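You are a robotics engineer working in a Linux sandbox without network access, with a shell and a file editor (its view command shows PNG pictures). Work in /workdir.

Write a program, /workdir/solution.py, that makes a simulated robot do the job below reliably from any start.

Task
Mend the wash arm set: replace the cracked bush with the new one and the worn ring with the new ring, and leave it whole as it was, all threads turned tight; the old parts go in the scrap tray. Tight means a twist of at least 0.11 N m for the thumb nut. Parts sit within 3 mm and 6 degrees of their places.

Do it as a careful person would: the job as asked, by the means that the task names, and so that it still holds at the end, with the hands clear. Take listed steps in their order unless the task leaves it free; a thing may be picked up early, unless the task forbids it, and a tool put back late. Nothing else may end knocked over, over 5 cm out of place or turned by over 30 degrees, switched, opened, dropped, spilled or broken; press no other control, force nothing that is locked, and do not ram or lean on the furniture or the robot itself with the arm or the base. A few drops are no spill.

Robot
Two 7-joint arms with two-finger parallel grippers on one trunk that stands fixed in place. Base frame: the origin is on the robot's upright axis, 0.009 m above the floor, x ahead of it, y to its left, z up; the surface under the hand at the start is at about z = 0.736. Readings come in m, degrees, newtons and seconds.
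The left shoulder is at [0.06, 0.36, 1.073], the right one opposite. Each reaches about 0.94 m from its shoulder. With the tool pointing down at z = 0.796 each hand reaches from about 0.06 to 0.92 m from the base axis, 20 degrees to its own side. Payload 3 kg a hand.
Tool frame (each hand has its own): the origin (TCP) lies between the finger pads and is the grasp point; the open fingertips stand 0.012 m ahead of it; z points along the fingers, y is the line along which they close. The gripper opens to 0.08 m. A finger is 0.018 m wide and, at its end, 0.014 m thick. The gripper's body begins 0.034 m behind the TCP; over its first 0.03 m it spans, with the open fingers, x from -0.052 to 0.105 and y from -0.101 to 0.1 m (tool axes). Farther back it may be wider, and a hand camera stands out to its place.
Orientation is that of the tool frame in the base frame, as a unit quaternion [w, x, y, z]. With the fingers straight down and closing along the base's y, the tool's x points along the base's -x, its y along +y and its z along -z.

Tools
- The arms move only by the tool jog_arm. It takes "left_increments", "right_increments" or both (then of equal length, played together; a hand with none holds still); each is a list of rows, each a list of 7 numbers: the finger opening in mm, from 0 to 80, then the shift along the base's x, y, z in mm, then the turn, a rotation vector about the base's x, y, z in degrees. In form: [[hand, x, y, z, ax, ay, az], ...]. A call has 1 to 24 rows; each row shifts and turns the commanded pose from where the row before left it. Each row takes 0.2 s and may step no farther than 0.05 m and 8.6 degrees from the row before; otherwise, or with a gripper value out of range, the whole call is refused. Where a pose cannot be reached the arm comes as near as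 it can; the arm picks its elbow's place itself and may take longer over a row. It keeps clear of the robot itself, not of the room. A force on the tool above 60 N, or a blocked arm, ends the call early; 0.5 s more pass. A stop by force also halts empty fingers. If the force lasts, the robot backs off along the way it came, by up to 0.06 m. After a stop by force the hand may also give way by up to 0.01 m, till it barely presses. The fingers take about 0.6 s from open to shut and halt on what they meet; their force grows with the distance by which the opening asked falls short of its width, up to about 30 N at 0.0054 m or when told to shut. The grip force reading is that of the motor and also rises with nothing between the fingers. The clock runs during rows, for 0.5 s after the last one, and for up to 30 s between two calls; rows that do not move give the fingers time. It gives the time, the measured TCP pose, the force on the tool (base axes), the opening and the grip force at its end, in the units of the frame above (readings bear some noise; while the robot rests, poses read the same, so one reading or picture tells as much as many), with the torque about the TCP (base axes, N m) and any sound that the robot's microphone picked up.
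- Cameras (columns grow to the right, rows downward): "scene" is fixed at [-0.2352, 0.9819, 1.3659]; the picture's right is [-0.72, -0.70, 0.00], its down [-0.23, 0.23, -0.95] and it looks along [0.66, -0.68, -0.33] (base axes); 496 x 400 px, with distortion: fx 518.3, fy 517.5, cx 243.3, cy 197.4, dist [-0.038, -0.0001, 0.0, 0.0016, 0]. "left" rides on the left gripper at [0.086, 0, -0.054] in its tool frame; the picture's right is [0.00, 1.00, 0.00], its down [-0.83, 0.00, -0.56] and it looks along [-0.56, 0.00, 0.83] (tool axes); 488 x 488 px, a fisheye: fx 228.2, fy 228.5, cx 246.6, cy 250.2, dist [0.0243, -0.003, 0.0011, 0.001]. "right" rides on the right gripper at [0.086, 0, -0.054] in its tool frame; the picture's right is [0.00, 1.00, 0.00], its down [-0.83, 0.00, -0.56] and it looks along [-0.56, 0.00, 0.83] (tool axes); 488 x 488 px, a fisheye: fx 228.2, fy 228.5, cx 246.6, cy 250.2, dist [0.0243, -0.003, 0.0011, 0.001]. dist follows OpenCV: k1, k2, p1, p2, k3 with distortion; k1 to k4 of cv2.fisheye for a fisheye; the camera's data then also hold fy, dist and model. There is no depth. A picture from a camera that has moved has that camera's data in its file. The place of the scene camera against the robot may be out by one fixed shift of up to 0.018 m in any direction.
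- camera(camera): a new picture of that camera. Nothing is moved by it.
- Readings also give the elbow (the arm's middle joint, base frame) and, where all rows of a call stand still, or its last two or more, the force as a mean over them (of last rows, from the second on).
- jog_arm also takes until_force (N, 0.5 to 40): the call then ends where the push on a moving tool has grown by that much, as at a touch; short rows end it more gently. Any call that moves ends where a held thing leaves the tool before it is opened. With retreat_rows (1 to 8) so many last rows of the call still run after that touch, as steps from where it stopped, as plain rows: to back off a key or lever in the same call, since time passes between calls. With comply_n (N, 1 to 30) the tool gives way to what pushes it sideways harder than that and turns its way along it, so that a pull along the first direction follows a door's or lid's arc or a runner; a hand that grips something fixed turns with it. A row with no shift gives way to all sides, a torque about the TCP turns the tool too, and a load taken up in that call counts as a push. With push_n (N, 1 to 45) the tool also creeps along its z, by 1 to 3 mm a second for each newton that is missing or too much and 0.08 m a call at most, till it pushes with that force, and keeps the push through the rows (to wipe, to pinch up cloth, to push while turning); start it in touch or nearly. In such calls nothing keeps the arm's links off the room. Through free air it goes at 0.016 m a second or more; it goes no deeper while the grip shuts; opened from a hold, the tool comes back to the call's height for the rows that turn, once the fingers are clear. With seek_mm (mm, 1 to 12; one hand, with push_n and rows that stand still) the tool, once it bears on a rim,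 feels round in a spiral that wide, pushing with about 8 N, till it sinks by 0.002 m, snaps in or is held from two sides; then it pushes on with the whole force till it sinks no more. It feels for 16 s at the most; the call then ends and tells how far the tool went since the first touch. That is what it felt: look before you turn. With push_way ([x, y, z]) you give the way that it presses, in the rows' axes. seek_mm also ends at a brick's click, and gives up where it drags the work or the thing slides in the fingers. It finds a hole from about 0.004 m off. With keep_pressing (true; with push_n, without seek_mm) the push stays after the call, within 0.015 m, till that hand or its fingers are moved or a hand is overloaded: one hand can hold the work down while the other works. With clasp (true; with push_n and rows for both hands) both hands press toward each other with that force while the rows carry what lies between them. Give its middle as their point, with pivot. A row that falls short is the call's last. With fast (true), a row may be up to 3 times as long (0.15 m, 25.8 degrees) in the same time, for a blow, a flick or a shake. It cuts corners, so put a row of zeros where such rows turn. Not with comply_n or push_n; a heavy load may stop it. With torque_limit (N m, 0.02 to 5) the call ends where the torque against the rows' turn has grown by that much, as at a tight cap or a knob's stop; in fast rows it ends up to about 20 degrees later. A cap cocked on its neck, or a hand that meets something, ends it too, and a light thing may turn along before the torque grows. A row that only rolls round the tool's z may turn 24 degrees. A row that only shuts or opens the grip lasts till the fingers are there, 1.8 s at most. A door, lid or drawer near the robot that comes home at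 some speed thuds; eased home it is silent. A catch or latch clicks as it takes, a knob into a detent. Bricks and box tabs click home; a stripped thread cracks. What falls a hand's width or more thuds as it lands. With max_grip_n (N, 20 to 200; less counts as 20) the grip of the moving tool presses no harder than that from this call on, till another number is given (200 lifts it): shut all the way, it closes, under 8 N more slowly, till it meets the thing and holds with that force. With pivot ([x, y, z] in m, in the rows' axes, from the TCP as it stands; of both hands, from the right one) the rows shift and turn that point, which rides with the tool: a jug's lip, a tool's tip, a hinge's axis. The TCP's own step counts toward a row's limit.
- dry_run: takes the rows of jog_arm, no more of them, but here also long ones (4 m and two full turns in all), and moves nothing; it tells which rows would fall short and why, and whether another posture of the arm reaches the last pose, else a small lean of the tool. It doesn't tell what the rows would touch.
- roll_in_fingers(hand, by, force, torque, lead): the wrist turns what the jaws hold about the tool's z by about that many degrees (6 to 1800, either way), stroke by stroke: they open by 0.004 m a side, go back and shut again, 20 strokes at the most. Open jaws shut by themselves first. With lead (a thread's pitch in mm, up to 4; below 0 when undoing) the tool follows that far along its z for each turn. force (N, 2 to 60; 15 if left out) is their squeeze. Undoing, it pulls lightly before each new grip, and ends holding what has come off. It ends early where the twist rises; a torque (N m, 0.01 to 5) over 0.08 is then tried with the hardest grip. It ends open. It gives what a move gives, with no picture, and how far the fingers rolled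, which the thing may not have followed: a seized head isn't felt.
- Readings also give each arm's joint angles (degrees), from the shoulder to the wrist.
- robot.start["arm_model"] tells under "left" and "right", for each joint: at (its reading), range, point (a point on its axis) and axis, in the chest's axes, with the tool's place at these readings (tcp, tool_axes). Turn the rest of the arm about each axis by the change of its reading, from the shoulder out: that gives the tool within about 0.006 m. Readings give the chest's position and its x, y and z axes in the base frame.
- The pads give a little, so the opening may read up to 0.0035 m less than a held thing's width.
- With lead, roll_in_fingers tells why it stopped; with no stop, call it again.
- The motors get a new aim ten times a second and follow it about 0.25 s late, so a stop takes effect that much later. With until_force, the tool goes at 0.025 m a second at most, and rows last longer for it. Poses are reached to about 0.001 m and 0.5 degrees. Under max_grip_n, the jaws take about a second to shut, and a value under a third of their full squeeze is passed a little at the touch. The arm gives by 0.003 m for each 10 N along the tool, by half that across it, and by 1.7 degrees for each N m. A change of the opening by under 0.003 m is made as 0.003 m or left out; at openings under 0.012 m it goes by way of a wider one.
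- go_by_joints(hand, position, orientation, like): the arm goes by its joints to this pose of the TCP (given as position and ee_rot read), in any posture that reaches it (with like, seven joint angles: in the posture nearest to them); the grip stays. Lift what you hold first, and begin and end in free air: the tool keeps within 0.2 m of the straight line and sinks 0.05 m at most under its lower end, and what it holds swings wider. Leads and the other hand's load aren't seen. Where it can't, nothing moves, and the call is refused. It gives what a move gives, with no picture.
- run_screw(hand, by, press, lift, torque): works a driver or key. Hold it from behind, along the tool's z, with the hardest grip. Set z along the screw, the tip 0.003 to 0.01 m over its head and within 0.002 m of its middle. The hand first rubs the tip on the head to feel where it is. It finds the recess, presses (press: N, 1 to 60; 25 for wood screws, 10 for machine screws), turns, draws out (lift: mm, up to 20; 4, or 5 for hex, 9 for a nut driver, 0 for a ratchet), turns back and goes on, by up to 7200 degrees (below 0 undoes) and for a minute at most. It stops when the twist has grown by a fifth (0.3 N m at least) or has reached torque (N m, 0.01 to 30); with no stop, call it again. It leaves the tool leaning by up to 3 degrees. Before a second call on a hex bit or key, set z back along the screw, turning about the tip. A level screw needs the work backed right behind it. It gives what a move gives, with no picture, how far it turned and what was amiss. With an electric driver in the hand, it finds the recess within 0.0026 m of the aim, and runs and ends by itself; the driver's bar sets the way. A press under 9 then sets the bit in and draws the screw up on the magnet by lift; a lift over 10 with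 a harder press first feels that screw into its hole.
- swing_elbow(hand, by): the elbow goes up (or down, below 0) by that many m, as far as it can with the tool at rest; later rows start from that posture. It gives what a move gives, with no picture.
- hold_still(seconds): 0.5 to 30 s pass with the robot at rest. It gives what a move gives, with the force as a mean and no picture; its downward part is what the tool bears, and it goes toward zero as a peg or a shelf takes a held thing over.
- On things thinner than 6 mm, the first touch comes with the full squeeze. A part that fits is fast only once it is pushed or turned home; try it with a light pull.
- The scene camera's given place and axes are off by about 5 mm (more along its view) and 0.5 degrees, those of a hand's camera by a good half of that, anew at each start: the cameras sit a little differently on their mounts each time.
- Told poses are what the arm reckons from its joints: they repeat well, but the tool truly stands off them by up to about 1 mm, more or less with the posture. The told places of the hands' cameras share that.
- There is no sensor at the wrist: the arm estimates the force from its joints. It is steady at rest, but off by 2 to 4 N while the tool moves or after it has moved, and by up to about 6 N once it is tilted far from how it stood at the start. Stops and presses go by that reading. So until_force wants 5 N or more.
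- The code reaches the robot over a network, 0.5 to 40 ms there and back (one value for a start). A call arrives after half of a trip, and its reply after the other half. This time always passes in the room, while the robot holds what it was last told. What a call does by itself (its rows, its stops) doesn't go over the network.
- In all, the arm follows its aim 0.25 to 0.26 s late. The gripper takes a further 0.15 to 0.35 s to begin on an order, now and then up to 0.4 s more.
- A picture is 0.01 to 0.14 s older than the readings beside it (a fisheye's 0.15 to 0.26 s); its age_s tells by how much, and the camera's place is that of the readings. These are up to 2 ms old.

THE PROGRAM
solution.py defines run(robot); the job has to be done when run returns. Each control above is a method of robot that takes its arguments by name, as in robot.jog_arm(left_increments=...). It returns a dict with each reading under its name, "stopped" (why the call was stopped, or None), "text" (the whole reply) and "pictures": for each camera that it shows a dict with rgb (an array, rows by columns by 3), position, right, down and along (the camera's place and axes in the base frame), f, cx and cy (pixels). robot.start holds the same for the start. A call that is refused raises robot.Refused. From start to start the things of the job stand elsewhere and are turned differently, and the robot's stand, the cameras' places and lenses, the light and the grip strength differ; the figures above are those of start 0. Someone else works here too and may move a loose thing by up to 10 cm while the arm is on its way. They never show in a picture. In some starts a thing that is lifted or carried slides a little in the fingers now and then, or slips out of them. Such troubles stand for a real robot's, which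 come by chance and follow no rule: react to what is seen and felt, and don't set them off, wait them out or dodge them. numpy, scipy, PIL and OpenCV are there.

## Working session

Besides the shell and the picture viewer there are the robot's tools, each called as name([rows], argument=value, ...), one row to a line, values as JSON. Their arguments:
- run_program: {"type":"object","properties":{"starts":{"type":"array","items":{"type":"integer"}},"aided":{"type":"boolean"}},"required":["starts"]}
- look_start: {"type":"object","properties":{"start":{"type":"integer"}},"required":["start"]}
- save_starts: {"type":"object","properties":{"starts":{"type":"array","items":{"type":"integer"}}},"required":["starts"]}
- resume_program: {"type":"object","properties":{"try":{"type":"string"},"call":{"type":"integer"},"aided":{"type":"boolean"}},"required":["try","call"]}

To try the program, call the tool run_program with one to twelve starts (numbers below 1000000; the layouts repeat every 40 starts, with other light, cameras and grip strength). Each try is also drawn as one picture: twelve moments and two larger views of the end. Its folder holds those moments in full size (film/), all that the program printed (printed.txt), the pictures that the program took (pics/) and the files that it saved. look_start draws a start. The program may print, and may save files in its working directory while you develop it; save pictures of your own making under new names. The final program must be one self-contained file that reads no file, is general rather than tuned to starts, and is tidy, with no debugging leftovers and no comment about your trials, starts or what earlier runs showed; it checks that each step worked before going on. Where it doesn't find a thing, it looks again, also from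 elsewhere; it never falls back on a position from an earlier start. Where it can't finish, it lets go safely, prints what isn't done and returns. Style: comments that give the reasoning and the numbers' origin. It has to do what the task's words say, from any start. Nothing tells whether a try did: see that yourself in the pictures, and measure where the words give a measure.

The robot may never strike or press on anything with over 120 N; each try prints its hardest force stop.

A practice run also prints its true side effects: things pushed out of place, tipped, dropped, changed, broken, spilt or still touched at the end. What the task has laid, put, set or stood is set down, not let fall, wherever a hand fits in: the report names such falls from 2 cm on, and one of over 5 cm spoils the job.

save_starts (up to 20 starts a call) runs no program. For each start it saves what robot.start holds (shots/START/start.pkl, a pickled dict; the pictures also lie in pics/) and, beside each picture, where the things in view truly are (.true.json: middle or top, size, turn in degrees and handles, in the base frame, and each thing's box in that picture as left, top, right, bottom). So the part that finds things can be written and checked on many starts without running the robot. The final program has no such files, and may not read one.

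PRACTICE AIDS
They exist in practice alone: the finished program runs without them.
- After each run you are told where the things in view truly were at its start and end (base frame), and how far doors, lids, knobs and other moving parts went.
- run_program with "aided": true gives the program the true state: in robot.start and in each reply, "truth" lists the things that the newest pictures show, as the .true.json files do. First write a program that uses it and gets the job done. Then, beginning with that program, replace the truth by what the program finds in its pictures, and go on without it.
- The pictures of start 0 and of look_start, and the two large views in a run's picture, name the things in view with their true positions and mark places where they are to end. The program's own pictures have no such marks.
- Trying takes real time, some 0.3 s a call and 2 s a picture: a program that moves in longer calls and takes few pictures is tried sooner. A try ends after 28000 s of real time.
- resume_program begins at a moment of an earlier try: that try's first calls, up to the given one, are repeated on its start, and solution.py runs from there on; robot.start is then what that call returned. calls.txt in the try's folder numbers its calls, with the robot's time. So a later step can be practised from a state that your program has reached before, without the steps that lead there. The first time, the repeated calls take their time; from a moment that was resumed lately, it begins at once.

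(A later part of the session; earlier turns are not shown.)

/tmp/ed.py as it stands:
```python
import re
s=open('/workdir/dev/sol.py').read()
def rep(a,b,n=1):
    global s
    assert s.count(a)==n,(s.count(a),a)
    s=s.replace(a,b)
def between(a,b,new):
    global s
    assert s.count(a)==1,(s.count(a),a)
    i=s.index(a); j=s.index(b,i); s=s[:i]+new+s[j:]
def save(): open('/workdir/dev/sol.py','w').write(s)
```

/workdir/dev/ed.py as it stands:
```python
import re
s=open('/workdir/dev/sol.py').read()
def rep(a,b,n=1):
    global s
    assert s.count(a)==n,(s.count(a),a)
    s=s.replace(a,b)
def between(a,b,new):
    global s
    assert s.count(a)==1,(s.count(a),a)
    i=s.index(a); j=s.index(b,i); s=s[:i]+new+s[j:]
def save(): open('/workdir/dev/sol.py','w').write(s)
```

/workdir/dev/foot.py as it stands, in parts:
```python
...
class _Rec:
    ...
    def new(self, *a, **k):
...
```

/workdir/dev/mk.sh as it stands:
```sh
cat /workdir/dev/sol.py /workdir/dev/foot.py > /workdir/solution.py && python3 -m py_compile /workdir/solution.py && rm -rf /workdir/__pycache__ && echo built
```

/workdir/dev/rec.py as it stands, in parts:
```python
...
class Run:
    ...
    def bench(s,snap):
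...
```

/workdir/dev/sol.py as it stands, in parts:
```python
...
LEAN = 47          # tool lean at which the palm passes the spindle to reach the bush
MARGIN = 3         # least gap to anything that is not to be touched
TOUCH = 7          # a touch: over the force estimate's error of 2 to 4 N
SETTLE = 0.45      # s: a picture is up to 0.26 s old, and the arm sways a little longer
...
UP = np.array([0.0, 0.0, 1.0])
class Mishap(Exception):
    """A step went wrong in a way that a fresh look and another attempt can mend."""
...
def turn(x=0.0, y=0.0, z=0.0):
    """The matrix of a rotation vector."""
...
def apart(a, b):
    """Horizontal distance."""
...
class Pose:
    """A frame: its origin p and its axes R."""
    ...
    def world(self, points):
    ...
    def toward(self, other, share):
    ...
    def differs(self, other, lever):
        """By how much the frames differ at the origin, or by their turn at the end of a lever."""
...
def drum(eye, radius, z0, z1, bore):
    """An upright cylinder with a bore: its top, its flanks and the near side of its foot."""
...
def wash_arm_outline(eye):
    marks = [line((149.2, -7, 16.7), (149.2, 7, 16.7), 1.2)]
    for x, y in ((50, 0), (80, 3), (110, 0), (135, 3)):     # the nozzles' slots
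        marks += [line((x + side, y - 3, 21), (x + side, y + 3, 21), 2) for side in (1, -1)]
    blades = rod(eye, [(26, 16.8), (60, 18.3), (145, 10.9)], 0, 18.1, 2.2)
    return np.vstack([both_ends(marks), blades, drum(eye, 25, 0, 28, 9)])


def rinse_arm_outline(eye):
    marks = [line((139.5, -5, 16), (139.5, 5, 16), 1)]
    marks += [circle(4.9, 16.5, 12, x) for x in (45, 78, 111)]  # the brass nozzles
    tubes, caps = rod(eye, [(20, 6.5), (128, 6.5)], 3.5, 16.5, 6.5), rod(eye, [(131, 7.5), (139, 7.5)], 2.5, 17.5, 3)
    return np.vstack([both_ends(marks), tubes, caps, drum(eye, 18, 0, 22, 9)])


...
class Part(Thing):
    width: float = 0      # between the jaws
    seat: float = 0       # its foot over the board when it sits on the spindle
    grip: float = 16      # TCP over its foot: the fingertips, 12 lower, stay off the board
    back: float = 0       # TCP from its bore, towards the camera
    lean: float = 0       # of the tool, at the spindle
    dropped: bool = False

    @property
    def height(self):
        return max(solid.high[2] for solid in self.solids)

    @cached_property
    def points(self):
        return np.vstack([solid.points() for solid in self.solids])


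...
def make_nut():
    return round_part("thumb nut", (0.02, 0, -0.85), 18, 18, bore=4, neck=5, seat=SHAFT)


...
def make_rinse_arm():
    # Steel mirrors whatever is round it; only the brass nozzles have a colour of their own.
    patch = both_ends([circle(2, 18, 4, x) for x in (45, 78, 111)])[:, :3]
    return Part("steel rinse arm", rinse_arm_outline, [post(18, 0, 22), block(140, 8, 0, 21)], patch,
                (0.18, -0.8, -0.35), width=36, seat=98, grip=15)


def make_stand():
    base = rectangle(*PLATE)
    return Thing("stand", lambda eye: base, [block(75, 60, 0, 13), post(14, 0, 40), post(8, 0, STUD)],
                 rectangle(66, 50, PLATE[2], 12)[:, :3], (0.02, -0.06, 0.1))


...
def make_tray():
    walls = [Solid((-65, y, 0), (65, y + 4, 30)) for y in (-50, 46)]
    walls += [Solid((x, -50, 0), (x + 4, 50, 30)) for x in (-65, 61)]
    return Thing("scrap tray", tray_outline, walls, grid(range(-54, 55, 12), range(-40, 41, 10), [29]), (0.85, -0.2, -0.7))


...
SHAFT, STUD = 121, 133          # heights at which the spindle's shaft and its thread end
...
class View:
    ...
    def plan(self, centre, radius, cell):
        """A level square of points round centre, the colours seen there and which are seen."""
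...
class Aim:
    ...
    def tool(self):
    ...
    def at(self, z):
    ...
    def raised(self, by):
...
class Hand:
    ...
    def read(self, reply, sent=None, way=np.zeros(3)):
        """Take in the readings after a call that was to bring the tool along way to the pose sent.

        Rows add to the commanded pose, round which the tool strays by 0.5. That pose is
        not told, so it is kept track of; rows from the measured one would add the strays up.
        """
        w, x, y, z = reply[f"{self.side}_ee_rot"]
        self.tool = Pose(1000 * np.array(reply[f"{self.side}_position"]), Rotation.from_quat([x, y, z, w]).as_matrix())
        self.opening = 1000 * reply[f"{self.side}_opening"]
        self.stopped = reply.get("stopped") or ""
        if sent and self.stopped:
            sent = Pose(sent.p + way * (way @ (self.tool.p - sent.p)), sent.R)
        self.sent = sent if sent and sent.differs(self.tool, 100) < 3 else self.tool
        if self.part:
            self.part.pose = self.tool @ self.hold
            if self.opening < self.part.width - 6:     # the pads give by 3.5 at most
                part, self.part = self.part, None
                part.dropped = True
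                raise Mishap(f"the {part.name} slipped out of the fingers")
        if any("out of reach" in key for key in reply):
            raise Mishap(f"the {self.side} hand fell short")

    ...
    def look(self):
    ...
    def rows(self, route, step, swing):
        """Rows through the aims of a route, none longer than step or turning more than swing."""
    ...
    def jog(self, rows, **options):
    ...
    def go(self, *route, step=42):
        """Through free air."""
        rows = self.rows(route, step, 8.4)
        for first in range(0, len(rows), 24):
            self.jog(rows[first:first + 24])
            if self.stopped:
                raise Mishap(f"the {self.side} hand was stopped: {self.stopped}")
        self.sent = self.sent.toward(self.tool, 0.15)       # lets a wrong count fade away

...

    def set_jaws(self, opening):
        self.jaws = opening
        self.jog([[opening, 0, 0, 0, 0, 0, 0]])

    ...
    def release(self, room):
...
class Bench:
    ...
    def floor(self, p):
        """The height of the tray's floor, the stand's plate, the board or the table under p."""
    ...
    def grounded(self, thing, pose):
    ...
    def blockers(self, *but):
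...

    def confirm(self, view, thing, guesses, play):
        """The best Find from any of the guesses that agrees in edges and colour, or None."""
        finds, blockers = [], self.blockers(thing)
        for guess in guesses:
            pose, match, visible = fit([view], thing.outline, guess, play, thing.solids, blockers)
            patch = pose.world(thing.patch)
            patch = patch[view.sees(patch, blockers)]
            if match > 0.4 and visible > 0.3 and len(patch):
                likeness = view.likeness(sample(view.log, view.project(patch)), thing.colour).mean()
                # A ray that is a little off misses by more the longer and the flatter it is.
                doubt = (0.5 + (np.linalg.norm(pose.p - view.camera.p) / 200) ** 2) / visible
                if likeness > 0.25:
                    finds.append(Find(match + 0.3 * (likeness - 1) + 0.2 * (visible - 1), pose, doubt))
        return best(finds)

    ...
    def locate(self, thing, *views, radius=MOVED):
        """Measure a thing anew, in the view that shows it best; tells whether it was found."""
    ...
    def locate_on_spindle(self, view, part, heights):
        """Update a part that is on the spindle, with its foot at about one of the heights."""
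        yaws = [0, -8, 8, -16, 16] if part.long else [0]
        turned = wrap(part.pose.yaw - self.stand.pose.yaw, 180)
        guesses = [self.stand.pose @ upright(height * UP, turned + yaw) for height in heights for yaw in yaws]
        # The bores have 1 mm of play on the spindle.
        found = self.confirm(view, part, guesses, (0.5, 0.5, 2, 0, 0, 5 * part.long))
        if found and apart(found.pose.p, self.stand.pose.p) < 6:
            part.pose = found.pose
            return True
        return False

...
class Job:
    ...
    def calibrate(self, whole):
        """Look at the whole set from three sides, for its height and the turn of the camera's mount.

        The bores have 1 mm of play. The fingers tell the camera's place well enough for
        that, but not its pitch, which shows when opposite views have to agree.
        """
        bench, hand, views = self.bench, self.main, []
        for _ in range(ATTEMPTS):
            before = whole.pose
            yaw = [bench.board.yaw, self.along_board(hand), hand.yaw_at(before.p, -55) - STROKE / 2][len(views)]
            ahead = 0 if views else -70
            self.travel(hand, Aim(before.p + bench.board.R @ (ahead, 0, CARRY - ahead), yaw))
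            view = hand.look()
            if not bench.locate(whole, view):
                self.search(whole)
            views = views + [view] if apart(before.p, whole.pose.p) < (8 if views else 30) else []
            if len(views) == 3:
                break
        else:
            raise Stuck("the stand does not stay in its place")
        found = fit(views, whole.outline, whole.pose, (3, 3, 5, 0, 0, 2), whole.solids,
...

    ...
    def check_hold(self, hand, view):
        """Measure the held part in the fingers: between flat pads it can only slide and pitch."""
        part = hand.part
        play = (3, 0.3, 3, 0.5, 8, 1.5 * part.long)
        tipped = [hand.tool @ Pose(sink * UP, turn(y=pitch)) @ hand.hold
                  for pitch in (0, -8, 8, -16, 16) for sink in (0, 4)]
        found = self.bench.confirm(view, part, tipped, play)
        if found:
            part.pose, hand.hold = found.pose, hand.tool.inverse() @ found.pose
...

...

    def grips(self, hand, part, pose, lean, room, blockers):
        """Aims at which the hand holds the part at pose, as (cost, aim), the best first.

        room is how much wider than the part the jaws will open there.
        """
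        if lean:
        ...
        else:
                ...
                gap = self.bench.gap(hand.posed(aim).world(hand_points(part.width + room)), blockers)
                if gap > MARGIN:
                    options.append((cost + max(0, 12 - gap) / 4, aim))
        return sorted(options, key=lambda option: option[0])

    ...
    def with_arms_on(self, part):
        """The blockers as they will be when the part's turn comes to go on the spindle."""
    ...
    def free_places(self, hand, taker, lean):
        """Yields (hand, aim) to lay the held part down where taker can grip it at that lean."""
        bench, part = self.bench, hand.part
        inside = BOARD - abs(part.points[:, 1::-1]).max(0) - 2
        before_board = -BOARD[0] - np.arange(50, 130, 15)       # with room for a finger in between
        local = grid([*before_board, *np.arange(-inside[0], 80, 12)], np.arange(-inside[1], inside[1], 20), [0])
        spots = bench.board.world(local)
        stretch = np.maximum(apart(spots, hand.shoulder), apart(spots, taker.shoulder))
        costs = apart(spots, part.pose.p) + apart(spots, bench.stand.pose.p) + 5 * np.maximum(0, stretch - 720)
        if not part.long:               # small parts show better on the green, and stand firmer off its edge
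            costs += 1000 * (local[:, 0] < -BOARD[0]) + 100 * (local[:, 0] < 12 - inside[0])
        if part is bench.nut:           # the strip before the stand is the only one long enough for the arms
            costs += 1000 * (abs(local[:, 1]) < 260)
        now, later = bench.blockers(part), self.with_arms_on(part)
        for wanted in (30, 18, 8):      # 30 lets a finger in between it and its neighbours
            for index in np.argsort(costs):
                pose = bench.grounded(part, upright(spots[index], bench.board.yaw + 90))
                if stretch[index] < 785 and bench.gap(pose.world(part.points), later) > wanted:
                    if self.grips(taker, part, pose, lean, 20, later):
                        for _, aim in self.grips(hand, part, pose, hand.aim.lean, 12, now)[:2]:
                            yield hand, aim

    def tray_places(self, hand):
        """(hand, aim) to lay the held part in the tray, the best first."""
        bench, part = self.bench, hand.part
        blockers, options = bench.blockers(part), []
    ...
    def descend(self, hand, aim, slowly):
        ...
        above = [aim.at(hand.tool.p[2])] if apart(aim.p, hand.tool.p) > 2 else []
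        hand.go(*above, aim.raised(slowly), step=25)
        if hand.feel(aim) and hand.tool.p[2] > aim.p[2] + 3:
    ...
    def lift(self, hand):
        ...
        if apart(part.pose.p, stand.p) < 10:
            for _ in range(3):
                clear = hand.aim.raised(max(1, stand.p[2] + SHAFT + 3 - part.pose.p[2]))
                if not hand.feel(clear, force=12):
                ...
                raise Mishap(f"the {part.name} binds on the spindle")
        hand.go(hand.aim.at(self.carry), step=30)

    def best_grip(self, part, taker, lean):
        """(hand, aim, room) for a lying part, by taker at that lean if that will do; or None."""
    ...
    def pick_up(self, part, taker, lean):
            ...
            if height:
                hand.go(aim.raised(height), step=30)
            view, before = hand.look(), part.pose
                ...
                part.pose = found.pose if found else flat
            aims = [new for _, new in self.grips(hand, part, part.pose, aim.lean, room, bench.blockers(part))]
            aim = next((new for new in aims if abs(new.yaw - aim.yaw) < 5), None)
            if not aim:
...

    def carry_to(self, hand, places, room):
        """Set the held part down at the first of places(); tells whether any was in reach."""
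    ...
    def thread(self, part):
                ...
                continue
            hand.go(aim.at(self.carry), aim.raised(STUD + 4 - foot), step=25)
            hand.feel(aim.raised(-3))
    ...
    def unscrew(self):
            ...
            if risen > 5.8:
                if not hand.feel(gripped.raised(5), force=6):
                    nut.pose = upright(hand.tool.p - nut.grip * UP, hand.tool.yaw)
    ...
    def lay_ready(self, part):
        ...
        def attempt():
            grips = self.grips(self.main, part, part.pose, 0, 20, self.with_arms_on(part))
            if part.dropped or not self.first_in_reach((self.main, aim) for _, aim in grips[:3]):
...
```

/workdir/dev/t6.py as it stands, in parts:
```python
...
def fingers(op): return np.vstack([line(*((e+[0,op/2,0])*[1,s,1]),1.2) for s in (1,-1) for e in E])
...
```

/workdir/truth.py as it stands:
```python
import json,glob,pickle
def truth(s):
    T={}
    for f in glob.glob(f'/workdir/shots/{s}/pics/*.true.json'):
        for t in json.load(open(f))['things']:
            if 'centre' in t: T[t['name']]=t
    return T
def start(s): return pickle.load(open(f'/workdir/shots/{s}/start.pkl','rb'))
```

```bash
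cd /workdir/dev && cp sol.py sol_v2.py && python3 - <<'E'
exec(open('ed.py').read())
# models and colours
rep("drum(eye, 25, 0, 28, 9)","drum(eye, 25, 0, 28, 8.4)")
rep("drum(eye, 18, 0, 22, 9)","drum(eye, 18, 0, 22, 8.4)")
rep("(0.85, -0.2, -0.7))","(0.75, -0.17, -0.65))")
rep('"thumb nut", (0.02, 0, -0.85)','"thumb nut", (0.02, -0.02, -1.0)')
rep("(0.18, -0.8, -0.35), width=36","(0.19, -0.87, -0.33), width=36")
rep("(0.02, -0.06, 0.1))","(0.02, -0.05, 0.2))")
rep("""MARGIN = 3         # least gap to anything that is not to be touched
""","""MARGIN = 3         # least gap planned to anything that is not to be touched
""")
rep("""    dropped: bool = False

""","""    dropped: bool = False
    places: list = field(default_factory=list)      # where it has been brought to be laid down

""")
# Hand
rep("""        if sent and self.stopped:
            sent = Pose(sent.p + way * (way @ (self.tool.p - sent.p)), sent.R)
        self.sent = sent if sent and sent.differs(self.tool, 100) < 3 else self.tool
""","""        fell_short = any("out of reach" in key for key in reply)
        if sent and (self.stopped or fell_short):
            sent = Pose(sent.p + way * (way @ (self.tool.p - sent.p)), sent.R)
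            sent = sent if sent.differs(self.tool, 100) < 3 else None
        self.sent = sent or self.tool
""")
rep("""        if any("out of reach" in key for key in reply):
            raise""","""        if fell_short:
            raise""")
between("        self.sent = self.sent.toward(self.tool, 0.15)","    def set_jaws",'''        # Nothing holds the tool back here, so what differs is an error in keeping track.
        self.sent = self.sent.toward(self.tool, 0.15 if self.sent.differs(self.tool, 100) < 3 else 1)

    def lower(self, *route):
        """Down among the things, at 0.1 m/s: should it meet one, the late stop adds at most 40 N to the 60."""
        self.go(*route, step=20)

    def feel(self, *route, force=TOUCH):
        """Slowly, up to a touch. Tells whether there was one."""
        self.jog(self.rows(route, 20, 4), until_force=force)
        behind = self.tool.p - self.sent.p
        if self.stopped or np.linalg.norm(behind) < 3:
            return bool(self.stopped)
        # At full stretch the arm gives by 1 mm a newton, so it can be held back without a stop.
        self.jog([[self.jaws, *behind, 0, 0, 0]])
        return True

    def seek(self):
        """Press down lightly, feeling round in a spiral, till what is held sinks over what it bears on."""
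        still = {f"{self.side}_increments": [[self.jaws, 0, 0, 0, 0, 0, 0]]}
        self.read(self.robot.jog_arm(**still, push_n=8, push_way=[0, 0, -1], seek_mm=4))

''')
# confirm
rep('''    def confirm(self, view, thing, guesses, play):
        """The best Find from any of the guesses that agrees in edges and colour, or None."""''','''    def confirm(self, view, thing, guesses, play, least_likeness=0.25):
        """The best Find from any of the guesses that agrees in edges and colour, or None."""''')
rep("if likeness > 0.25:","if likeness > least_likeness:")
rep("# The bores have 1 mm of play on the spindle.","# The bores have up to 1 mm of play on the spindle.")
rep("The bores have 1 mm of play. The fingers tell the camera's place well enough for\n        that, but not its pitch, which shows when opposite views have to agree.",
    "A bore has to meet the spindle within about 1 mm. The fingers tell the camera's place\n        well enough for that, but not its pitch, which shows when opposite views have to agree.")
rep("""        tipped = [hand.tool @ Pose(sink * UP, turn(y=pitch)) @ hand.hold
                  for pitch in (0, -8, 8, -16, 16) for sink in (0, 4)]
        found = self.bench.confirm(view, part, tipped, play)
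""","""        guesses = [hand.tool @ Pose(sink * UP, turn(y=pitch)) @ hand.hold
                   for pitch in (0, -8, 8, -16, 16) for sink in (0, 5, 10, 15)]
        guesses += [Pose(part.pose.p - sink * UP, part.pose.R) for sink in (-5, 5, 10)]
        found = self.bench.confirm(view, part, guesses, play, 0.1)      # the hand's shadow darkens it
""")
# margins
rep("def grips(self, hand, part, pose, lean, room, blockers):","def grips(self, hand, part, pose, lean, room, blockers, margin=MARGIN):")
rep("""        room is how much wider than the part the jaws will open there.
""","""        room is how much wider than the part the jaws will open there. margin is to shrink from
        plan to grip, so that a millimetre's difference between two looks overthrows no plan.
""")
rep("""                if gap > MARGIN:
                    options.append((cost + max(0, 12 - gap) / 4, aim))""","""                if gap > margin:
                    options.append((cost + max(0, 12 - gap) / 4, aim))""")
rep("""                    if self.grips(taker, part, pose, lean, 20, later):""","""                    if self.grips(taker, part, pose, lean, 20, later, 3 * MARGIN):""")
rep("""        now, later = bench.blockers(part), self.with_arms_on(part)
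""","""        for place in part.places:       # if it has to be laid down again, something was amiss there
            costs += 300 * (apart(spots, place) < 40)
        now, later = bench.blockers(part), self.with_arms_on(part)
""")
rep("""            aims = [new for _, new in self.grips(hand, part, part.pose, aim.lean, room, bench.blockers(part))]
            aim = next((new for new in aims if abs(new.yaw - aim.yaw) < 5), None)""","""            grips = self.grips(hand, part, part.pose, aim.lean, room, bench.blockers(part), MARGIN / 3)
            aim = next((new for _, new in grips if abs(new.yaw - aim.yaw) < 5), None)""")
rep("grips = self.grips(self.main, part, part.pose, 0, 20, self.with_arms_on(part))","grips = self.grips(self.main, part, part.pose, 0, 20, self.with_arms_on(part), 2 * MARGIN)")
# descents
rep("hand.go(*above, aim.raised(slowly), step=25)","hand.lower(*above, aim.raised(slowly))")
rep("hand.go(aim.raised(height), step=30)","hand.lower(aim.raised(height))")
rep("hand.go(aim.at(self.carry), aim.raised(STUD + 4 - foot), step=25)","hand.lower(aim.at(self.carry), aim.raised(STUD + 4 - foot))")
between("            for _ in range(3):\n                clear = hand.aim.raised","        hand.go(hand.aim.at(self.carry), step=30)\n\n    def best_grip",'''            start = hand.aim
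            clear = start.raised(max(8, stand.p[2] + SHAFT + 3 - part.pose.p[2]))
            if all(hand.feel(clear, force=12) for _ in range(3)):       # half the set's weight
                hand.feel(start)
                hand.release(12)
                raise Mishap(f"the {part.name} binds on the spindle")
''')
between("        part = hand.part\n        sag = part.pose.p[2]","    def carry_to",'''        bench, part = self.bench, hand.part

        def clearance():
            return part.pose.world(part.points)[:, 2].min() - bench.floor(part.pose.p)

        part.places.append(part.pose.p)
        hand.lower(hand.aim.raised(14 - clearance()))
        for _ in range(3):
            # A tipped part is pressed till it turns level in the fingers.
            touched = hand.feel(aim.raised(-8), force=TOUCH if part.pose.tilt < 5 else 2 * TOUCH)
            if touched and clearance() > 4:     # a false touch, unless the part has slid down
                self.check_hold(hand, hand.look())
            if touched and clearance() < 4:
                break
        else:
            raise Mishap(f"the {part.name} did not come to stand at the height expected")
        hand.release(room)
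        part.pose = bench.grounded(part, part.pose)
        hand.go(aim.at(self.carry))
        if not bench.locate(part, hand.look()):
            raise Mishap(f"the {part.name} is not where it was laid")

''')
rep("if not hand.feel(gripped.raised(5), force=6):","if not hand.feel(gripped.raised(6), force=6):")
save()
E
sh mk.sh; cat o1.py | head -30
```

```text
built
"offline: start-picture perception on all saved starts"
import sys;sys.path.insert(0,'..')
from truth import *
import sol,time
from sol import *
np.set_printoptions(suppress=True,precision=1,linewidth=220)
class Fake:
    def __init__(s,n): s.start=start(n)
for s in map(int,sys.argv[1:]) if sys.argv[1:] else range(40):
    r=Fake(s);T=truth(s);H=[Hand(r,k) for k in('left','right')]
    V=[h.view(r.start['pictures'][h.side]) for h in H];o=f'{s:2d}'
    B=Bench(find_board(V,750));W=make_whole_set()
    for th,n,rad in((W,'cracked bush',300),(B.tray,'scrap tray',480),(B.new_bush,'new bush',480),(B.new_ring,'new ring',480)):
        F=[B.find(v,th,rad) for v in V];f=best(F);th.pose=f and f.pose
        if n in T:
            E=[f and apart(f.pose.p,1000*np.array(T[n]['centre'])) for f in F]
            if not f or f.score<.5 or any(e and e>12 for e in E): o+=f" | {th.name} "+' '.join(f"{e:.0f}@{f.score:.2f}" if f else '-' for e,f in zip(E,F))
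        if th is W:
            B.stand.pose=W.pose;B.stack=[B.old_bush,B.wash_arm,B.old_ring,B.rinse_arm,B.nut]
            for p in B.stack:p.pose=B.seat(p)
    if len(o)>3: print(o)
```

```bash
cd /workdir/dev && ls -d ../runs/01[2-5]* | sed 's/.*start//' | sort -n | uniq | tr '\n' ' '; time python3 o1.py
```

```text
0 1 2 4 5 6 9 10 12 28 34 13 | scrap tray 13@0.47 3@0.46
24 | stand 16@0.27 2@0.61
32 | scrap tray 15@0.42 0@0.60
38 | new bush 1@0.79 349@0.33
real	6m28.230s
user	6m4.189s
sys	0m13.107s
```

run_program(starts=[28,6,35,8,17,30,2,19,27,3,20,22], aided=true)

```text
start 28: the program ran to its end; ended at 537 s after 299 calls; force stops 0; side effects: none; picture: runs/016_start28/film.png
truly, at the start (base frame, m): new bush middle [0.531, 0.279, 0.755], turned 121.0 degrees; grey wash arm middle [0.834, 0.148, 0.823], turned -79.0 degrees; new ring middle [0.691, 0.292, 0.76], turned -43.0 degrees; steel rinse arm middle [0.834, 0.148, 0.862], turned -79.0 degrees; thumb nut middle [0.834, 0.148, 0.883], turned -79.0 degrees; cracked bush middle [0.834, 0.148, 0.801], turned -79.0 degrees; worn ring middle [0.834, 0.148, 0.844], turned -79.0 degrees; scrap tray top [0.789, -0.176, 0.757], turned -79.0 degrees; scrap tray middle [0.789, -0.176, 0.768], turned -79.0 degrees
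truly, at the end (base frame, m): new bush middle [0.834, 0.148, 0.801], turned 66.0 degrees; grey wash arm middle [0.834, 0.148, 0.823], turned -80.0 degrees; new ring middle [0.834, 0.149, 0.844], turned -58.0 degrees; steel rinse arm middle [0.834, 0.148, 0.862], turned -79.0 degrees; thumb nut middle [0.834, 0.149, 0.883], turned 164.0 degrees; cracked bush middle [0.789, -0.164, 0.765], turned -84.0 degrees; worn ring middle [0.798, -0.214, 0.764], turned -54.0 degrees; scrap tray top [0.789, -0.176, 0.757], turned -79.0 degrees
[182] Trying again: the worn ring is not where it was.
[534] Done: the set is whole and tight, and the old parts are in the tray.

start 6: the program ran to its end; ended at 523 s after 307 calls; force stops 0; side effects: none; picture: runs/016_start6/film.png
truly, at the start (base frame, m): new bush middle [0.548, 0.267, 0.763], turned 136.0 degrees; grey wash arm middle [0.727, 0.008, 0.826], turned -98.0 degrees; new ring middle [0.643, 0.214, 0.763], turned -84.0 degrees; steel rinse arm middle [0.727, 0.008, 0.865], turned -98.0 degrees; thumb nut middle [0.727, 0.008, 0.886], turned -98.0 degrees; cracked bush middle [0.727, 0.008, 0.804], turned -98.0 degrees; worn ring middle [0.727, 0.008, 0.847], turned -98.0 degrees; scrap tray top [0.582, -0.285, 0.76], turned -98.0 degrees; scrap tray middle [0.582, -0.285, 0.771], turned -98.0 degrees; service stand middle [0.727, 0.008, 0.823], turned -98.0 degrees; green kit board middle [0.698, 0.012, 0.753], turned -98.0 degrees
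truly, at the end (base frame, m): new bush middle [0.729, 0.008, 0.804], turned 27.0 degrees; grey wash arm middle [0.728, 0.007, 0.826], turned -98.0 degrees; new ring middle [0.728, 0.008, 0.847], turned -84.0 degrees; steel rinse arm middle [0.729, 0.007, 0.865], turned -98.0 degrees; thumb nut middle [0.728, 0.008, 0.886], turned 140.0 degrees; cracked bush middle [0.579, -0.296, 0.768], turned -59.0 degrees; worn ring middle [0.587, -0.248, 0.767], turned 68.0 degrees; scrap tray top [0.582, -0.285, 0.76], turned -98.0 degrees; red crew t-shirt middle [0.709, -0.557, 0.794], its own corners (two of the hem, then the upper outer ends) [[0.615, -0.552, 0.753], [0.721, -0.54, 0.752], [0.612, -0.673, 0.762], [0.649, -0.488, 0.751]], the middle of its top edge [0.814, -0.603, 0.755], 12% lying open; scrap tray middle [0.582, -0.285, 0.771], turned -98.0 degrees
[159] Trying again: the left hand fell short.
[521] Done: the set is whole and tight, and the old parts are in the tray.

start 35: the program ran to its end; ended at 458 s after 262 calls; force stops 0; side effects: none; picture: runs/016_start35/film.png
truly, at the start (base frame, m): new bush middle [0.704, 0.1, 0.764], turned -60.0 degrees; grey wash arm middle [0.793, -0.036, 0.826], turned -99.0 degrees; new ring middle [0.645, 0.143, 0.763], turned -170.0 degrees; steel rinse arm middle [0.793, -0.036, 0.865], turned -99.0 degrees; thumb nut middle [0.793, -0.036, 0.887], turned -99.0 degrees; cracked bush middle [0.793, -0.036, 0.804], turned -99.0 degrees; worn ring middle [0.793, -0.036, 0.847], turned -99.0 degrees; scrap tray top [0.643, -0.327, 0.76], turned -99.0 degrees; scrap tray middle [0.643, -0.327, 0.771], turned -99.0 degrees; red crew t-shirt middle [0.766, -0.6, 0.794], its own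 corners (two of the hem, then the upper outer ends) [[0.672, -0.594, 0.754], [0.778, -0.584, 0.752], [0.667, -0.716, 0.762], [0.706, -0.531, 0.752]], the middle of its top edge [0.87, -0.648, 0.755], 12% lying open
truly, at the end (base frame, m): new bush middle [0.787, -0.037, 0.804], turned -83.0 degrees; grey wash arm middle [0.787, -0.037, 0.826], turned -99.0 degrees; new ring middle [0.787, -0.037, 0.847], turned -172.0 degrees; steel rinse arm middle [0.787, -0.038, 0.865], turned -99.0 degrees; thumb nut middle [0.787, -0.037, 0.887], turned 139.0 degrees; cracked bush middle [0.641, -0.337, 0.768], turned -171.0 degrees; worn ring middle [0.648, -0.289, 0.767], turned -99.0 degrees; scrap tray top [0.643, -0.327, 0.76], turned -99.0 degrees; scrap tray middle [0.643, -0.327, 0.771], turned -99.0 degrees
[456] Done: the set is whole and tight, and the old parts are in the tray.

start 8: the program ran to its end; ended at 527 s after 288 calls; force stops 0; side effects: none; picture: runs/016_start8/film.png
truly, at the start (base frame, m): new bush middle [0.757, 0.368, 0.752], turned -174.0 degrees; grey wash arm middle [0.838, 0.17, 0.814], turned -85.0 degrees; new ring middle [0.572, 0.332, 0.745], turned -50.0 degrees; steel rinse arm middle [0.838, 0.17, 0.853], turned -85.0 degrees; thumb nut middle [0.838, 0.17, 0.874], turned -85.0 degrees; cracked bush middle [0.838, 0.17, 0.792], turned -85.0 degrees; worn ring middle [0.838, 0.17, 0.835], turned -85.0 degrees; scrap tray top [0.758, -0.147, 0.748], turned -85.0 degrees
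truly, at the end (base frame, m): new bush middle [0.837, 0.17, 0.792], turned 132.0 degrees; grey wash arm middle [0.838, 0.17, 0.814], turned -85.0 degrees; new ring middle [0.837, 0.17, 0.835], turned 40.0 degrees; steel rinse arm middle [0.837, 0.169, 0.853], turned -85.0 degrees; thumb nut middle [0.837, 0.17, 0.874], turned 157.0 degrees; cracked bush middle [0.757, -0.158, 0.756], turned -111.0 degrees; worn ring middle [0.754, -0.109, 0.755], turned -10.0 degrees; scrap tray top [0.758, -0.147, 0.748], turned -85.0 degrees
[522] Done: the set is whole and tight, and the old parts are in the tray.

start 17: the program ran to its end; ended at 521 s after 279 calls; force stops 0; side effects: none; picture: runs/016_start17/film.png
truly, at the start (base frame, m): new bush middle [0.718, 0.231, 0.753], turned -73.0 degrees; grey wash arm middle [0.797, 0.052, 0.815], turned -84.0 degrees; new ring middle [0.546, 0.156, 0.746], turned 21.0 degrees; steel rinse arm middle [0.796, 0.052, 0.854], turned -84.0 degrees; thumb nut middle [0.797, 0.052, 0.876], turned -84.0 degrees; cracked bush middle [0.797, 0.052, 0.793], turned -84.0 degrees; worn ring middle [0.797, 0.052, 0.836], turned -84.0 degrees; scrap tray top [0.726, -0.268, 0.749], turned -84.0 degrees; scrap tray middle [0.726, -0.268, 0.76], turned -84.0 degrees
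truly, at the end (base frame, m): new bush middle [0.798, 0.06, 0.793], turned -136.0 degrees; grey wash arm middle [0.798, 0.06, 0.815], turned -81.0 degrees; new ring middle [0.798, 0.061, 0.836], turned 111.0 degrees; steel rinse arm middle [0.797, 0.06, 0.854], turned -81.0 degrees; thumb nut middle [0.798, 0.061, 0.876], turned 156.0 degrees; cracked bush middle [0.734, -0.255, 0.757], turned 22.0 degrees; worn ring middle [0.729, -0.303, 0.756], turned -159.0 degrees; scrap tray top [0.726, -0.268, 0.749], turned -84.0 degrees
[517] Done: the set is whole and tight, and the old parts are in the tray.

start 30: the program ran to its end; ended at 473 s after 279 calls; force stops 0; side effects: none; picture: runs/016_start30/film.png
truly, at the start (base frame, m): new bush middle [0.763, 0.045, 0.769], turned 100.0 degrees; grey wash arm middle [0.78, -0.19, 0.831], turned -103.0 degrees; new ring middle [0.814, -0.025, 0.768], turned -103.0 degrees; steel rinse arm middle [0.78, -0.19, 0.87], turned -103.0 degrees; thumb nut middle [0.78, -0.19, 0.891], turned -103.0 degrees; cracked bush middle [0.78, -0.19, 0.809], turned -103.0 degrees; worn ring middle [0.78, -0.19, 0.852], turned -103.0 degrees; scrap tray top [0.609, -0.469, 0.765], turned -103.0 degrees; scrap tray middle [0.609, -0.469, 0.776], turned -103.0 degrees
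truly, at the end (base frame, m): new bush middle [0.781, -0.189, 0.809], turned 44.0 degrees; grey wash arm middle [0.78, -0.189, 0.831], turned -101.0 degrees; new ring middle [0.78, -0.19, 0.852], turned -153.0 degrees; steel rinse arm middle [0.781, -0.189, 0.87], turned -103.0 degrees; thumb nut middle [0.78, -0.189, 0.891], turned 136.0 degrees; cracked bush middle [0.604, -0.481, 0.773], turned -101.0 degrees; worn ring middle [0.615, -0.434, 0.772], turned -96.0 degrees; scrap tray top [0.609, -0.469, 0.765], turned -103.0 degrees; scrap tray middle [0.609, -0.469, 0.776], turned -103.0 degrees
[471] Done: the set is whole and tight, and the old parts are in the tray.

start 2: the program ran to its end; ended at 477 s after 282 calls; force stops 0; side effects: none; picture: runs/016_start2/film.png
truly, at the start (base frame, m): new bush middle [0.601, 0.333, 0.767], turned -138.0 degrees; grey wash arm middle [0.738, 0.144, 0.829], turned -90.0 degrees; new ring middle [0.525, 0.316, 0.764], turned -72.0 degrees; steel rinse arm middle [0.738, 0.144, 0.868], turned -90.0 degrees; thumb nut middle [0.738, 0.144, 0.889], turned -90.0 degrees; cracked bush middle [0.738, 0.144, 0.807], turned -90.0 degrees; worn ring middle [0.738, 0.144, 0.85], turned -90.0 degrees; scrap tray top [0.635, -0.167, 0.763], turned -90.0 degrees; scrap tray middle [0.635, -0.167, 0.774], turned -90.0 degrees
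truly, at the end (base frame, m): new bush middle [0.737, 0.143, 0.807], turned 147.0 degrees; grey wash arm middle [0.737, 0.143, 0.829], turned -90.0 degrees; new ring middle [0.737, 0.144, 0.85], turned 18.0 degrees; steel rinse arm middle [0.737, 0.143, 0.868], turned -90.0 degrees; thumb nut middle [0.737, 0.144, 0.889], turned 148.0 degrees; cracked bush middle [0.634, -0.179, 0.771], turned -175.0 degrees; worn ring middle [0.634, -0.13, 0.77], turned -90.0 degrees; scrap tray top [0.635, -0.167, 0.763], turned -90.0 degrees
[473] Done: the set is whole and tight, and the old parts are in the tray.

start 19: the program ran to its end; ended at 501 s after 291 calls; force stops 0; side effects: none; picture: runs/016_start19/film.png
truly, at the start (base frame, m): new bush middle [0.481, 0.184, 0.755], turned -116.0 degrees; grey wash arm middle [0.702, 0.108, 0.818], turned -84.0 degrees; new ring middle [0.543, 0.226, 0.755], turned 146.0 degrees; steel rinse arm middle [0.702, 0.108, 0.857], turned -84.0 degrees; thumb nut middle [0.702, 0.108, 0.879], turned -84.0 degrees; cracked bush middle [0.702, 0.108, 0.796], turned -84.0 degrees; worn ring middle [0.702, 0.108, 0.839], turned -84.0 degrees; scrap tray top [0.631, -0.212, 0.752], turned -84.0 degrees; scrap tray middle [0.631, -0.212, 0.763], turned -84.0 degrees; green kit board middle [0.672, 0.105, 0.745], turned -84.0 degrees; service stand middle [0.702, 0.108, 0.815], turned -84.0 degrees
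truly, at the end (base frame, m): new bush middle [0.702, 0.107, 0.796], turned 142.0 degrees; grey wash arm middle [0.702, 0.106, 0.818], turned -84.0 degrees; new ring middle [0.702, 0.107, 0.839], turned 145.0 degrees; steel rinse arm middle [0.702, 0.106, 0.857], turned -84.0 degrees; thumb nut middle [0.702, 0.107, 0.879], turned 159.0 degrees; cracked bush middle [0.632, -0.224, 0.76], turned 163.0 degrees; worn ring middle [0.625, -0.176, 0.759], turned -84.0 degrees; scrap tray top [0.631, -0.212, 0.752], turned -84.0 degrees
[136] Trying again: the steel rinse arm slipped out of the fingers.
[217] Trying again: the cracked bush slipped out of the fingers.
[498] Done: the set is whole and tight, and the old parts are in the tray.

start 27: the program ran to its end; ended at 529 s after 312 calls; force stops 0; side effects: none; picture: runs/016_start27/film.png
truly, at the start (base frame, m): new bush middle [0.582, 0.244, 0.756], turned -17.0 degrees; grey wash arm middle [0.793, 0.066, 0.819], turned -89.0 degrees; new ring middle [0.622, 0.302, 0.756], turned 104.0 degrees; steel rinse arm middle [0.793, 0.066, 0.858], turned -89.0 degrees; thumb nut middle [0.793, 0.066, 0.879], turned -89.0 degrees; cracked bush middle [0.793, 0.066, 0.797], turned -89.0 degrees; worn ring middle [0.793, 0.066, 0.84], turned -89.0 degrees; scrap tray top [0.694, -0.245, 0.753], turned -89.0 degrees; scrap tray middle [0.694, -0.245, 0.764], turned -89.0 degrees
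truly, at the end (base frame, m): new bush middle [0.792, 0.066, 0.797], turned 18.0 degrees; grey wash arm middle [0.792, 0.065, 0.819], turned -89.0 degrees; new ring middle [0.792, 0.066, 0.84], turned 103.0 degrees; steel rinse arm middle [0.792, 0.066, 0.858], turned -89.0 degrees; thumb nut middle [0.792, 0.066, 0.879], turned 149.0 degrees; cracked bush middle [0.693, -0.257, 0.761], turned -117.0 degrees; worn ring middle [0.693, -0.209, 0.76], turned -13.0 degrees; scrap tray top [0.694, -0.245, 0.753], turned -89.0 degrees
[371] Trying again: the steel rinse arm is not where it was.
[513] Trying again: the steel rinse arm is not seen in its seat.
[525] Done: the set is whole and tight, and the old parts are in the tray.

start 3: the program ran to its end; ended at 436 s after 255 calls; force stops 0; side effects: none; picture: runs/016_start3/film.png
truly, at the start (base frame, m): new bush middle [0.693, 0.116, 0.761], turned -18.0 degrees; grey wash arm middle [0.721, -0.022, 0.823], turned -96.0 degrees; new ring middle [0.494, 0.154, 0.754], turned -173.0 degrees; steel rinse arm middle [0.721, -0.022, 0.862], turned -96.0 degrees; thumb nut middle [0.721, -0.022, 0.883], turned -96.0 degrees; cracked bush middle [0.721, -0.022, 0.801], turned -96.0 degrees; worn ring middle [0.721, -0.022, 0.844], turned -96.0 degrees; scrap tray top [0.582, -0.318, 0.757], turned -96.0 degrees; scrap tray middle [0.582, -0.318, 0.768], turned -96.0 degrees; service stand middle [0.721, -0.022, 0.819], turned -96.0 degrees; green kit board middle [0.691, -0.019, 0.75], turned -96.0 degrees
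truly, at the end (base frame, m): new bush middle [0.722, -0.021, 0.801], turned -28.0 degrees; grey wash arm middle [0.652, -0.013, 0.778], turned -95.0 degrees; new ring middle [0.494, 0.154, 0.754], turned -173.0 degrees; steel rinse arm middle [0.584, -0.045, 0.764], turned -96.0 degrees; thumb nut middle [0.692, -0.278, 0.762], turned -36.0 degrees; cracked bush middle [0.582, -0.328, 0.765], turned -143.0 degrees; worn ring middle [0.588, -0.282, 0.764], turned -96.0 degrees; scrap tray top [0.582, -0.318, 0.757], turned -96.0 degrees; scrap tray middle [0.582, -0.318, 0.768], turned -96.0 degrees; red crew t-shirt middle [0.715, -0.587, 0.791], its own corners (two of the hem, then the upper outer ends) [[0.621, -0.585, 0.75], [0.727, -0.57, 0.749], [0.621, -0.706, 0.759], [0.653, -0.52, 0.748]], the middle of its top edge [0.821, -0.631, 0.752], 12% lying open
[391] Trying again: the stand is not where it was.
[422] Stopped: the spindle is out of reach. Not done: put the wash arm back; fit the new ring; put the rinse arm back; screw the thumb nut on tight; check that the rinse arm is still in line; check that the old parts are still in the tray.

start 20: the program ran to its end; ended at 370 s after 251 calls; force stops 0; side effects: none; picture: runs/016_start20/film.png
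truly, at the start (base frame, m): new bush middle [0.728, 0.197, 0.763], turned 137.0 degrees; grey wash arm middle [0.755, 0.049, 0.825], turned -95.0 degrees; new ring middle [0.629, 0.279, 0.762], turned 108.0 degrees; steel rinse arm middle [0.755, 0.049, 0.864], turned -95.0 degrees; thumb nut middle [0.755, 0.049, 0.885], turned -95.0 degrees; cracked bush middle [0.755, 0.049, 0.803], turned -95.0 degrees; worn ring middle [0.755, 0.049, 0.846], turned -95.0 degrees; scrap tray top [0.624, -0.251, 0.759], turned -95.0 degrees; scrap tray middle [0.624, -0.251, 0.77], turned -95.0 degrees; service stand middle [0.755, 0.049, 0.822], turned -95.0 degrees; green kit board middle [0.725, 0.052, 0.752], turned -95.0 degrees
truly, at the end (base frame, m): new bush middle [0.728, 0.197, 0.763], turned 137.0 degrees; grey wash arm middle [0.503, 0.063, 0.763], turned -95.0 degrees; new ring middle [0.629, 0.279, 0.762], turned 108.0 degrees; steel rinse arm middle [0.617, 0.024, 0.766], turned -95.0 degrees; thumb nut middle [0.776, 0.308, 0.764], turned -7.0 degrees; cracked bush middle [0.755, -0.21, 0.763], turned -173.0 degrees; worn ring middle [0.611, -0.237, 0.766], turned -35.0 degrees; scrap tray top [0.624, -0.251, 0.759], turned -95.0 degrees
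[280] Trying again: the cracked bush did not come to stand at the height expected.
[366] Stopped: the cracked bush has not arrived after 8 attempts. Not done: put the cracked bush in the tray; fit the new bush; lay the new ring ready; lay the thumb nut ready; put the wash arm back; fit the new ring; put the rinse arm back; screw the thumb nut on tight; check that the rinse arm is still in line; check that the old parts are still in the tray.

start 22: the program ran to its end; ended at 471 s after 286 calls; force stops 0; side effects: none; picture: runs/016_start22/film.png
truly, at the start (base frame, m): new bush middle [0.729, 0.1, 0.76], turned 160.0 degrees; grey wash arm middle [0.715, -0.061, 0.822], turned -96.0 degrees; new ring middle [0.539, 0.143, 0.759], turned -162.0 degrees; steel rinse arm middle [0.715, -0.061, 0.861], turned -96.0 degrees; thumb nut middle [0.715, -0.061, 0.882], turned -96.0 degrees; cracked bush middle [0.715, -0.061, 0.8], turned -96.0 degrees; worn ring middle [0.715, -0.061, 0.843], turned -96.0 degrees; scrap tray top [0.581, -0.359, 0.756], turned -96.0 degrees; scrap tray middle [0.581, -0.359, 0.767], turned -96.0 degrees
truly, at the end (base frame, m): new bush middle [0.714, -0.061, 0.8], turned 110.0 degrees; grey wash arm middle [0.715, -0.061, 0.822], turned -106.0 degrees; new ring middle [0.714, -0.062, 0.843], turned -172.0 degrees; steel rinse arm middle [0.715, -0.061, 0.861], turned -105.0 degrees; thumb nut middle [0.715, -0.062, 0.882], turned 24.0 degrees; cracked bush middle [0.579, -0.37, 0.764], turned -89.0 degrees; worn ring middle [0.583, -0.321, 0.763], turned -95.0 degrees; scrap tray top [0.581, -0.359, 0.756], turned -96.0 degrees; scrap tray middle [0.581, -0.359, 0.767], turned -96.0 degrees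; red crew t-shirt middle [0.717, -0.626, 0.79], its own corners (two of the hem, then the upper outer ends) [[0.623, -0.625, 0.749], [0.729, -0.609, 0.748], [0.624, -0.746, 0.758], [0.654, -0.56, 0.747]], the middle of its top edge [0.823, -0.669, 0.751], 12% lying open
[217] Trying again: the cracked bush is not where it was.
[469] Done: the set is whole and tight, and the old parts are in the tray.
```

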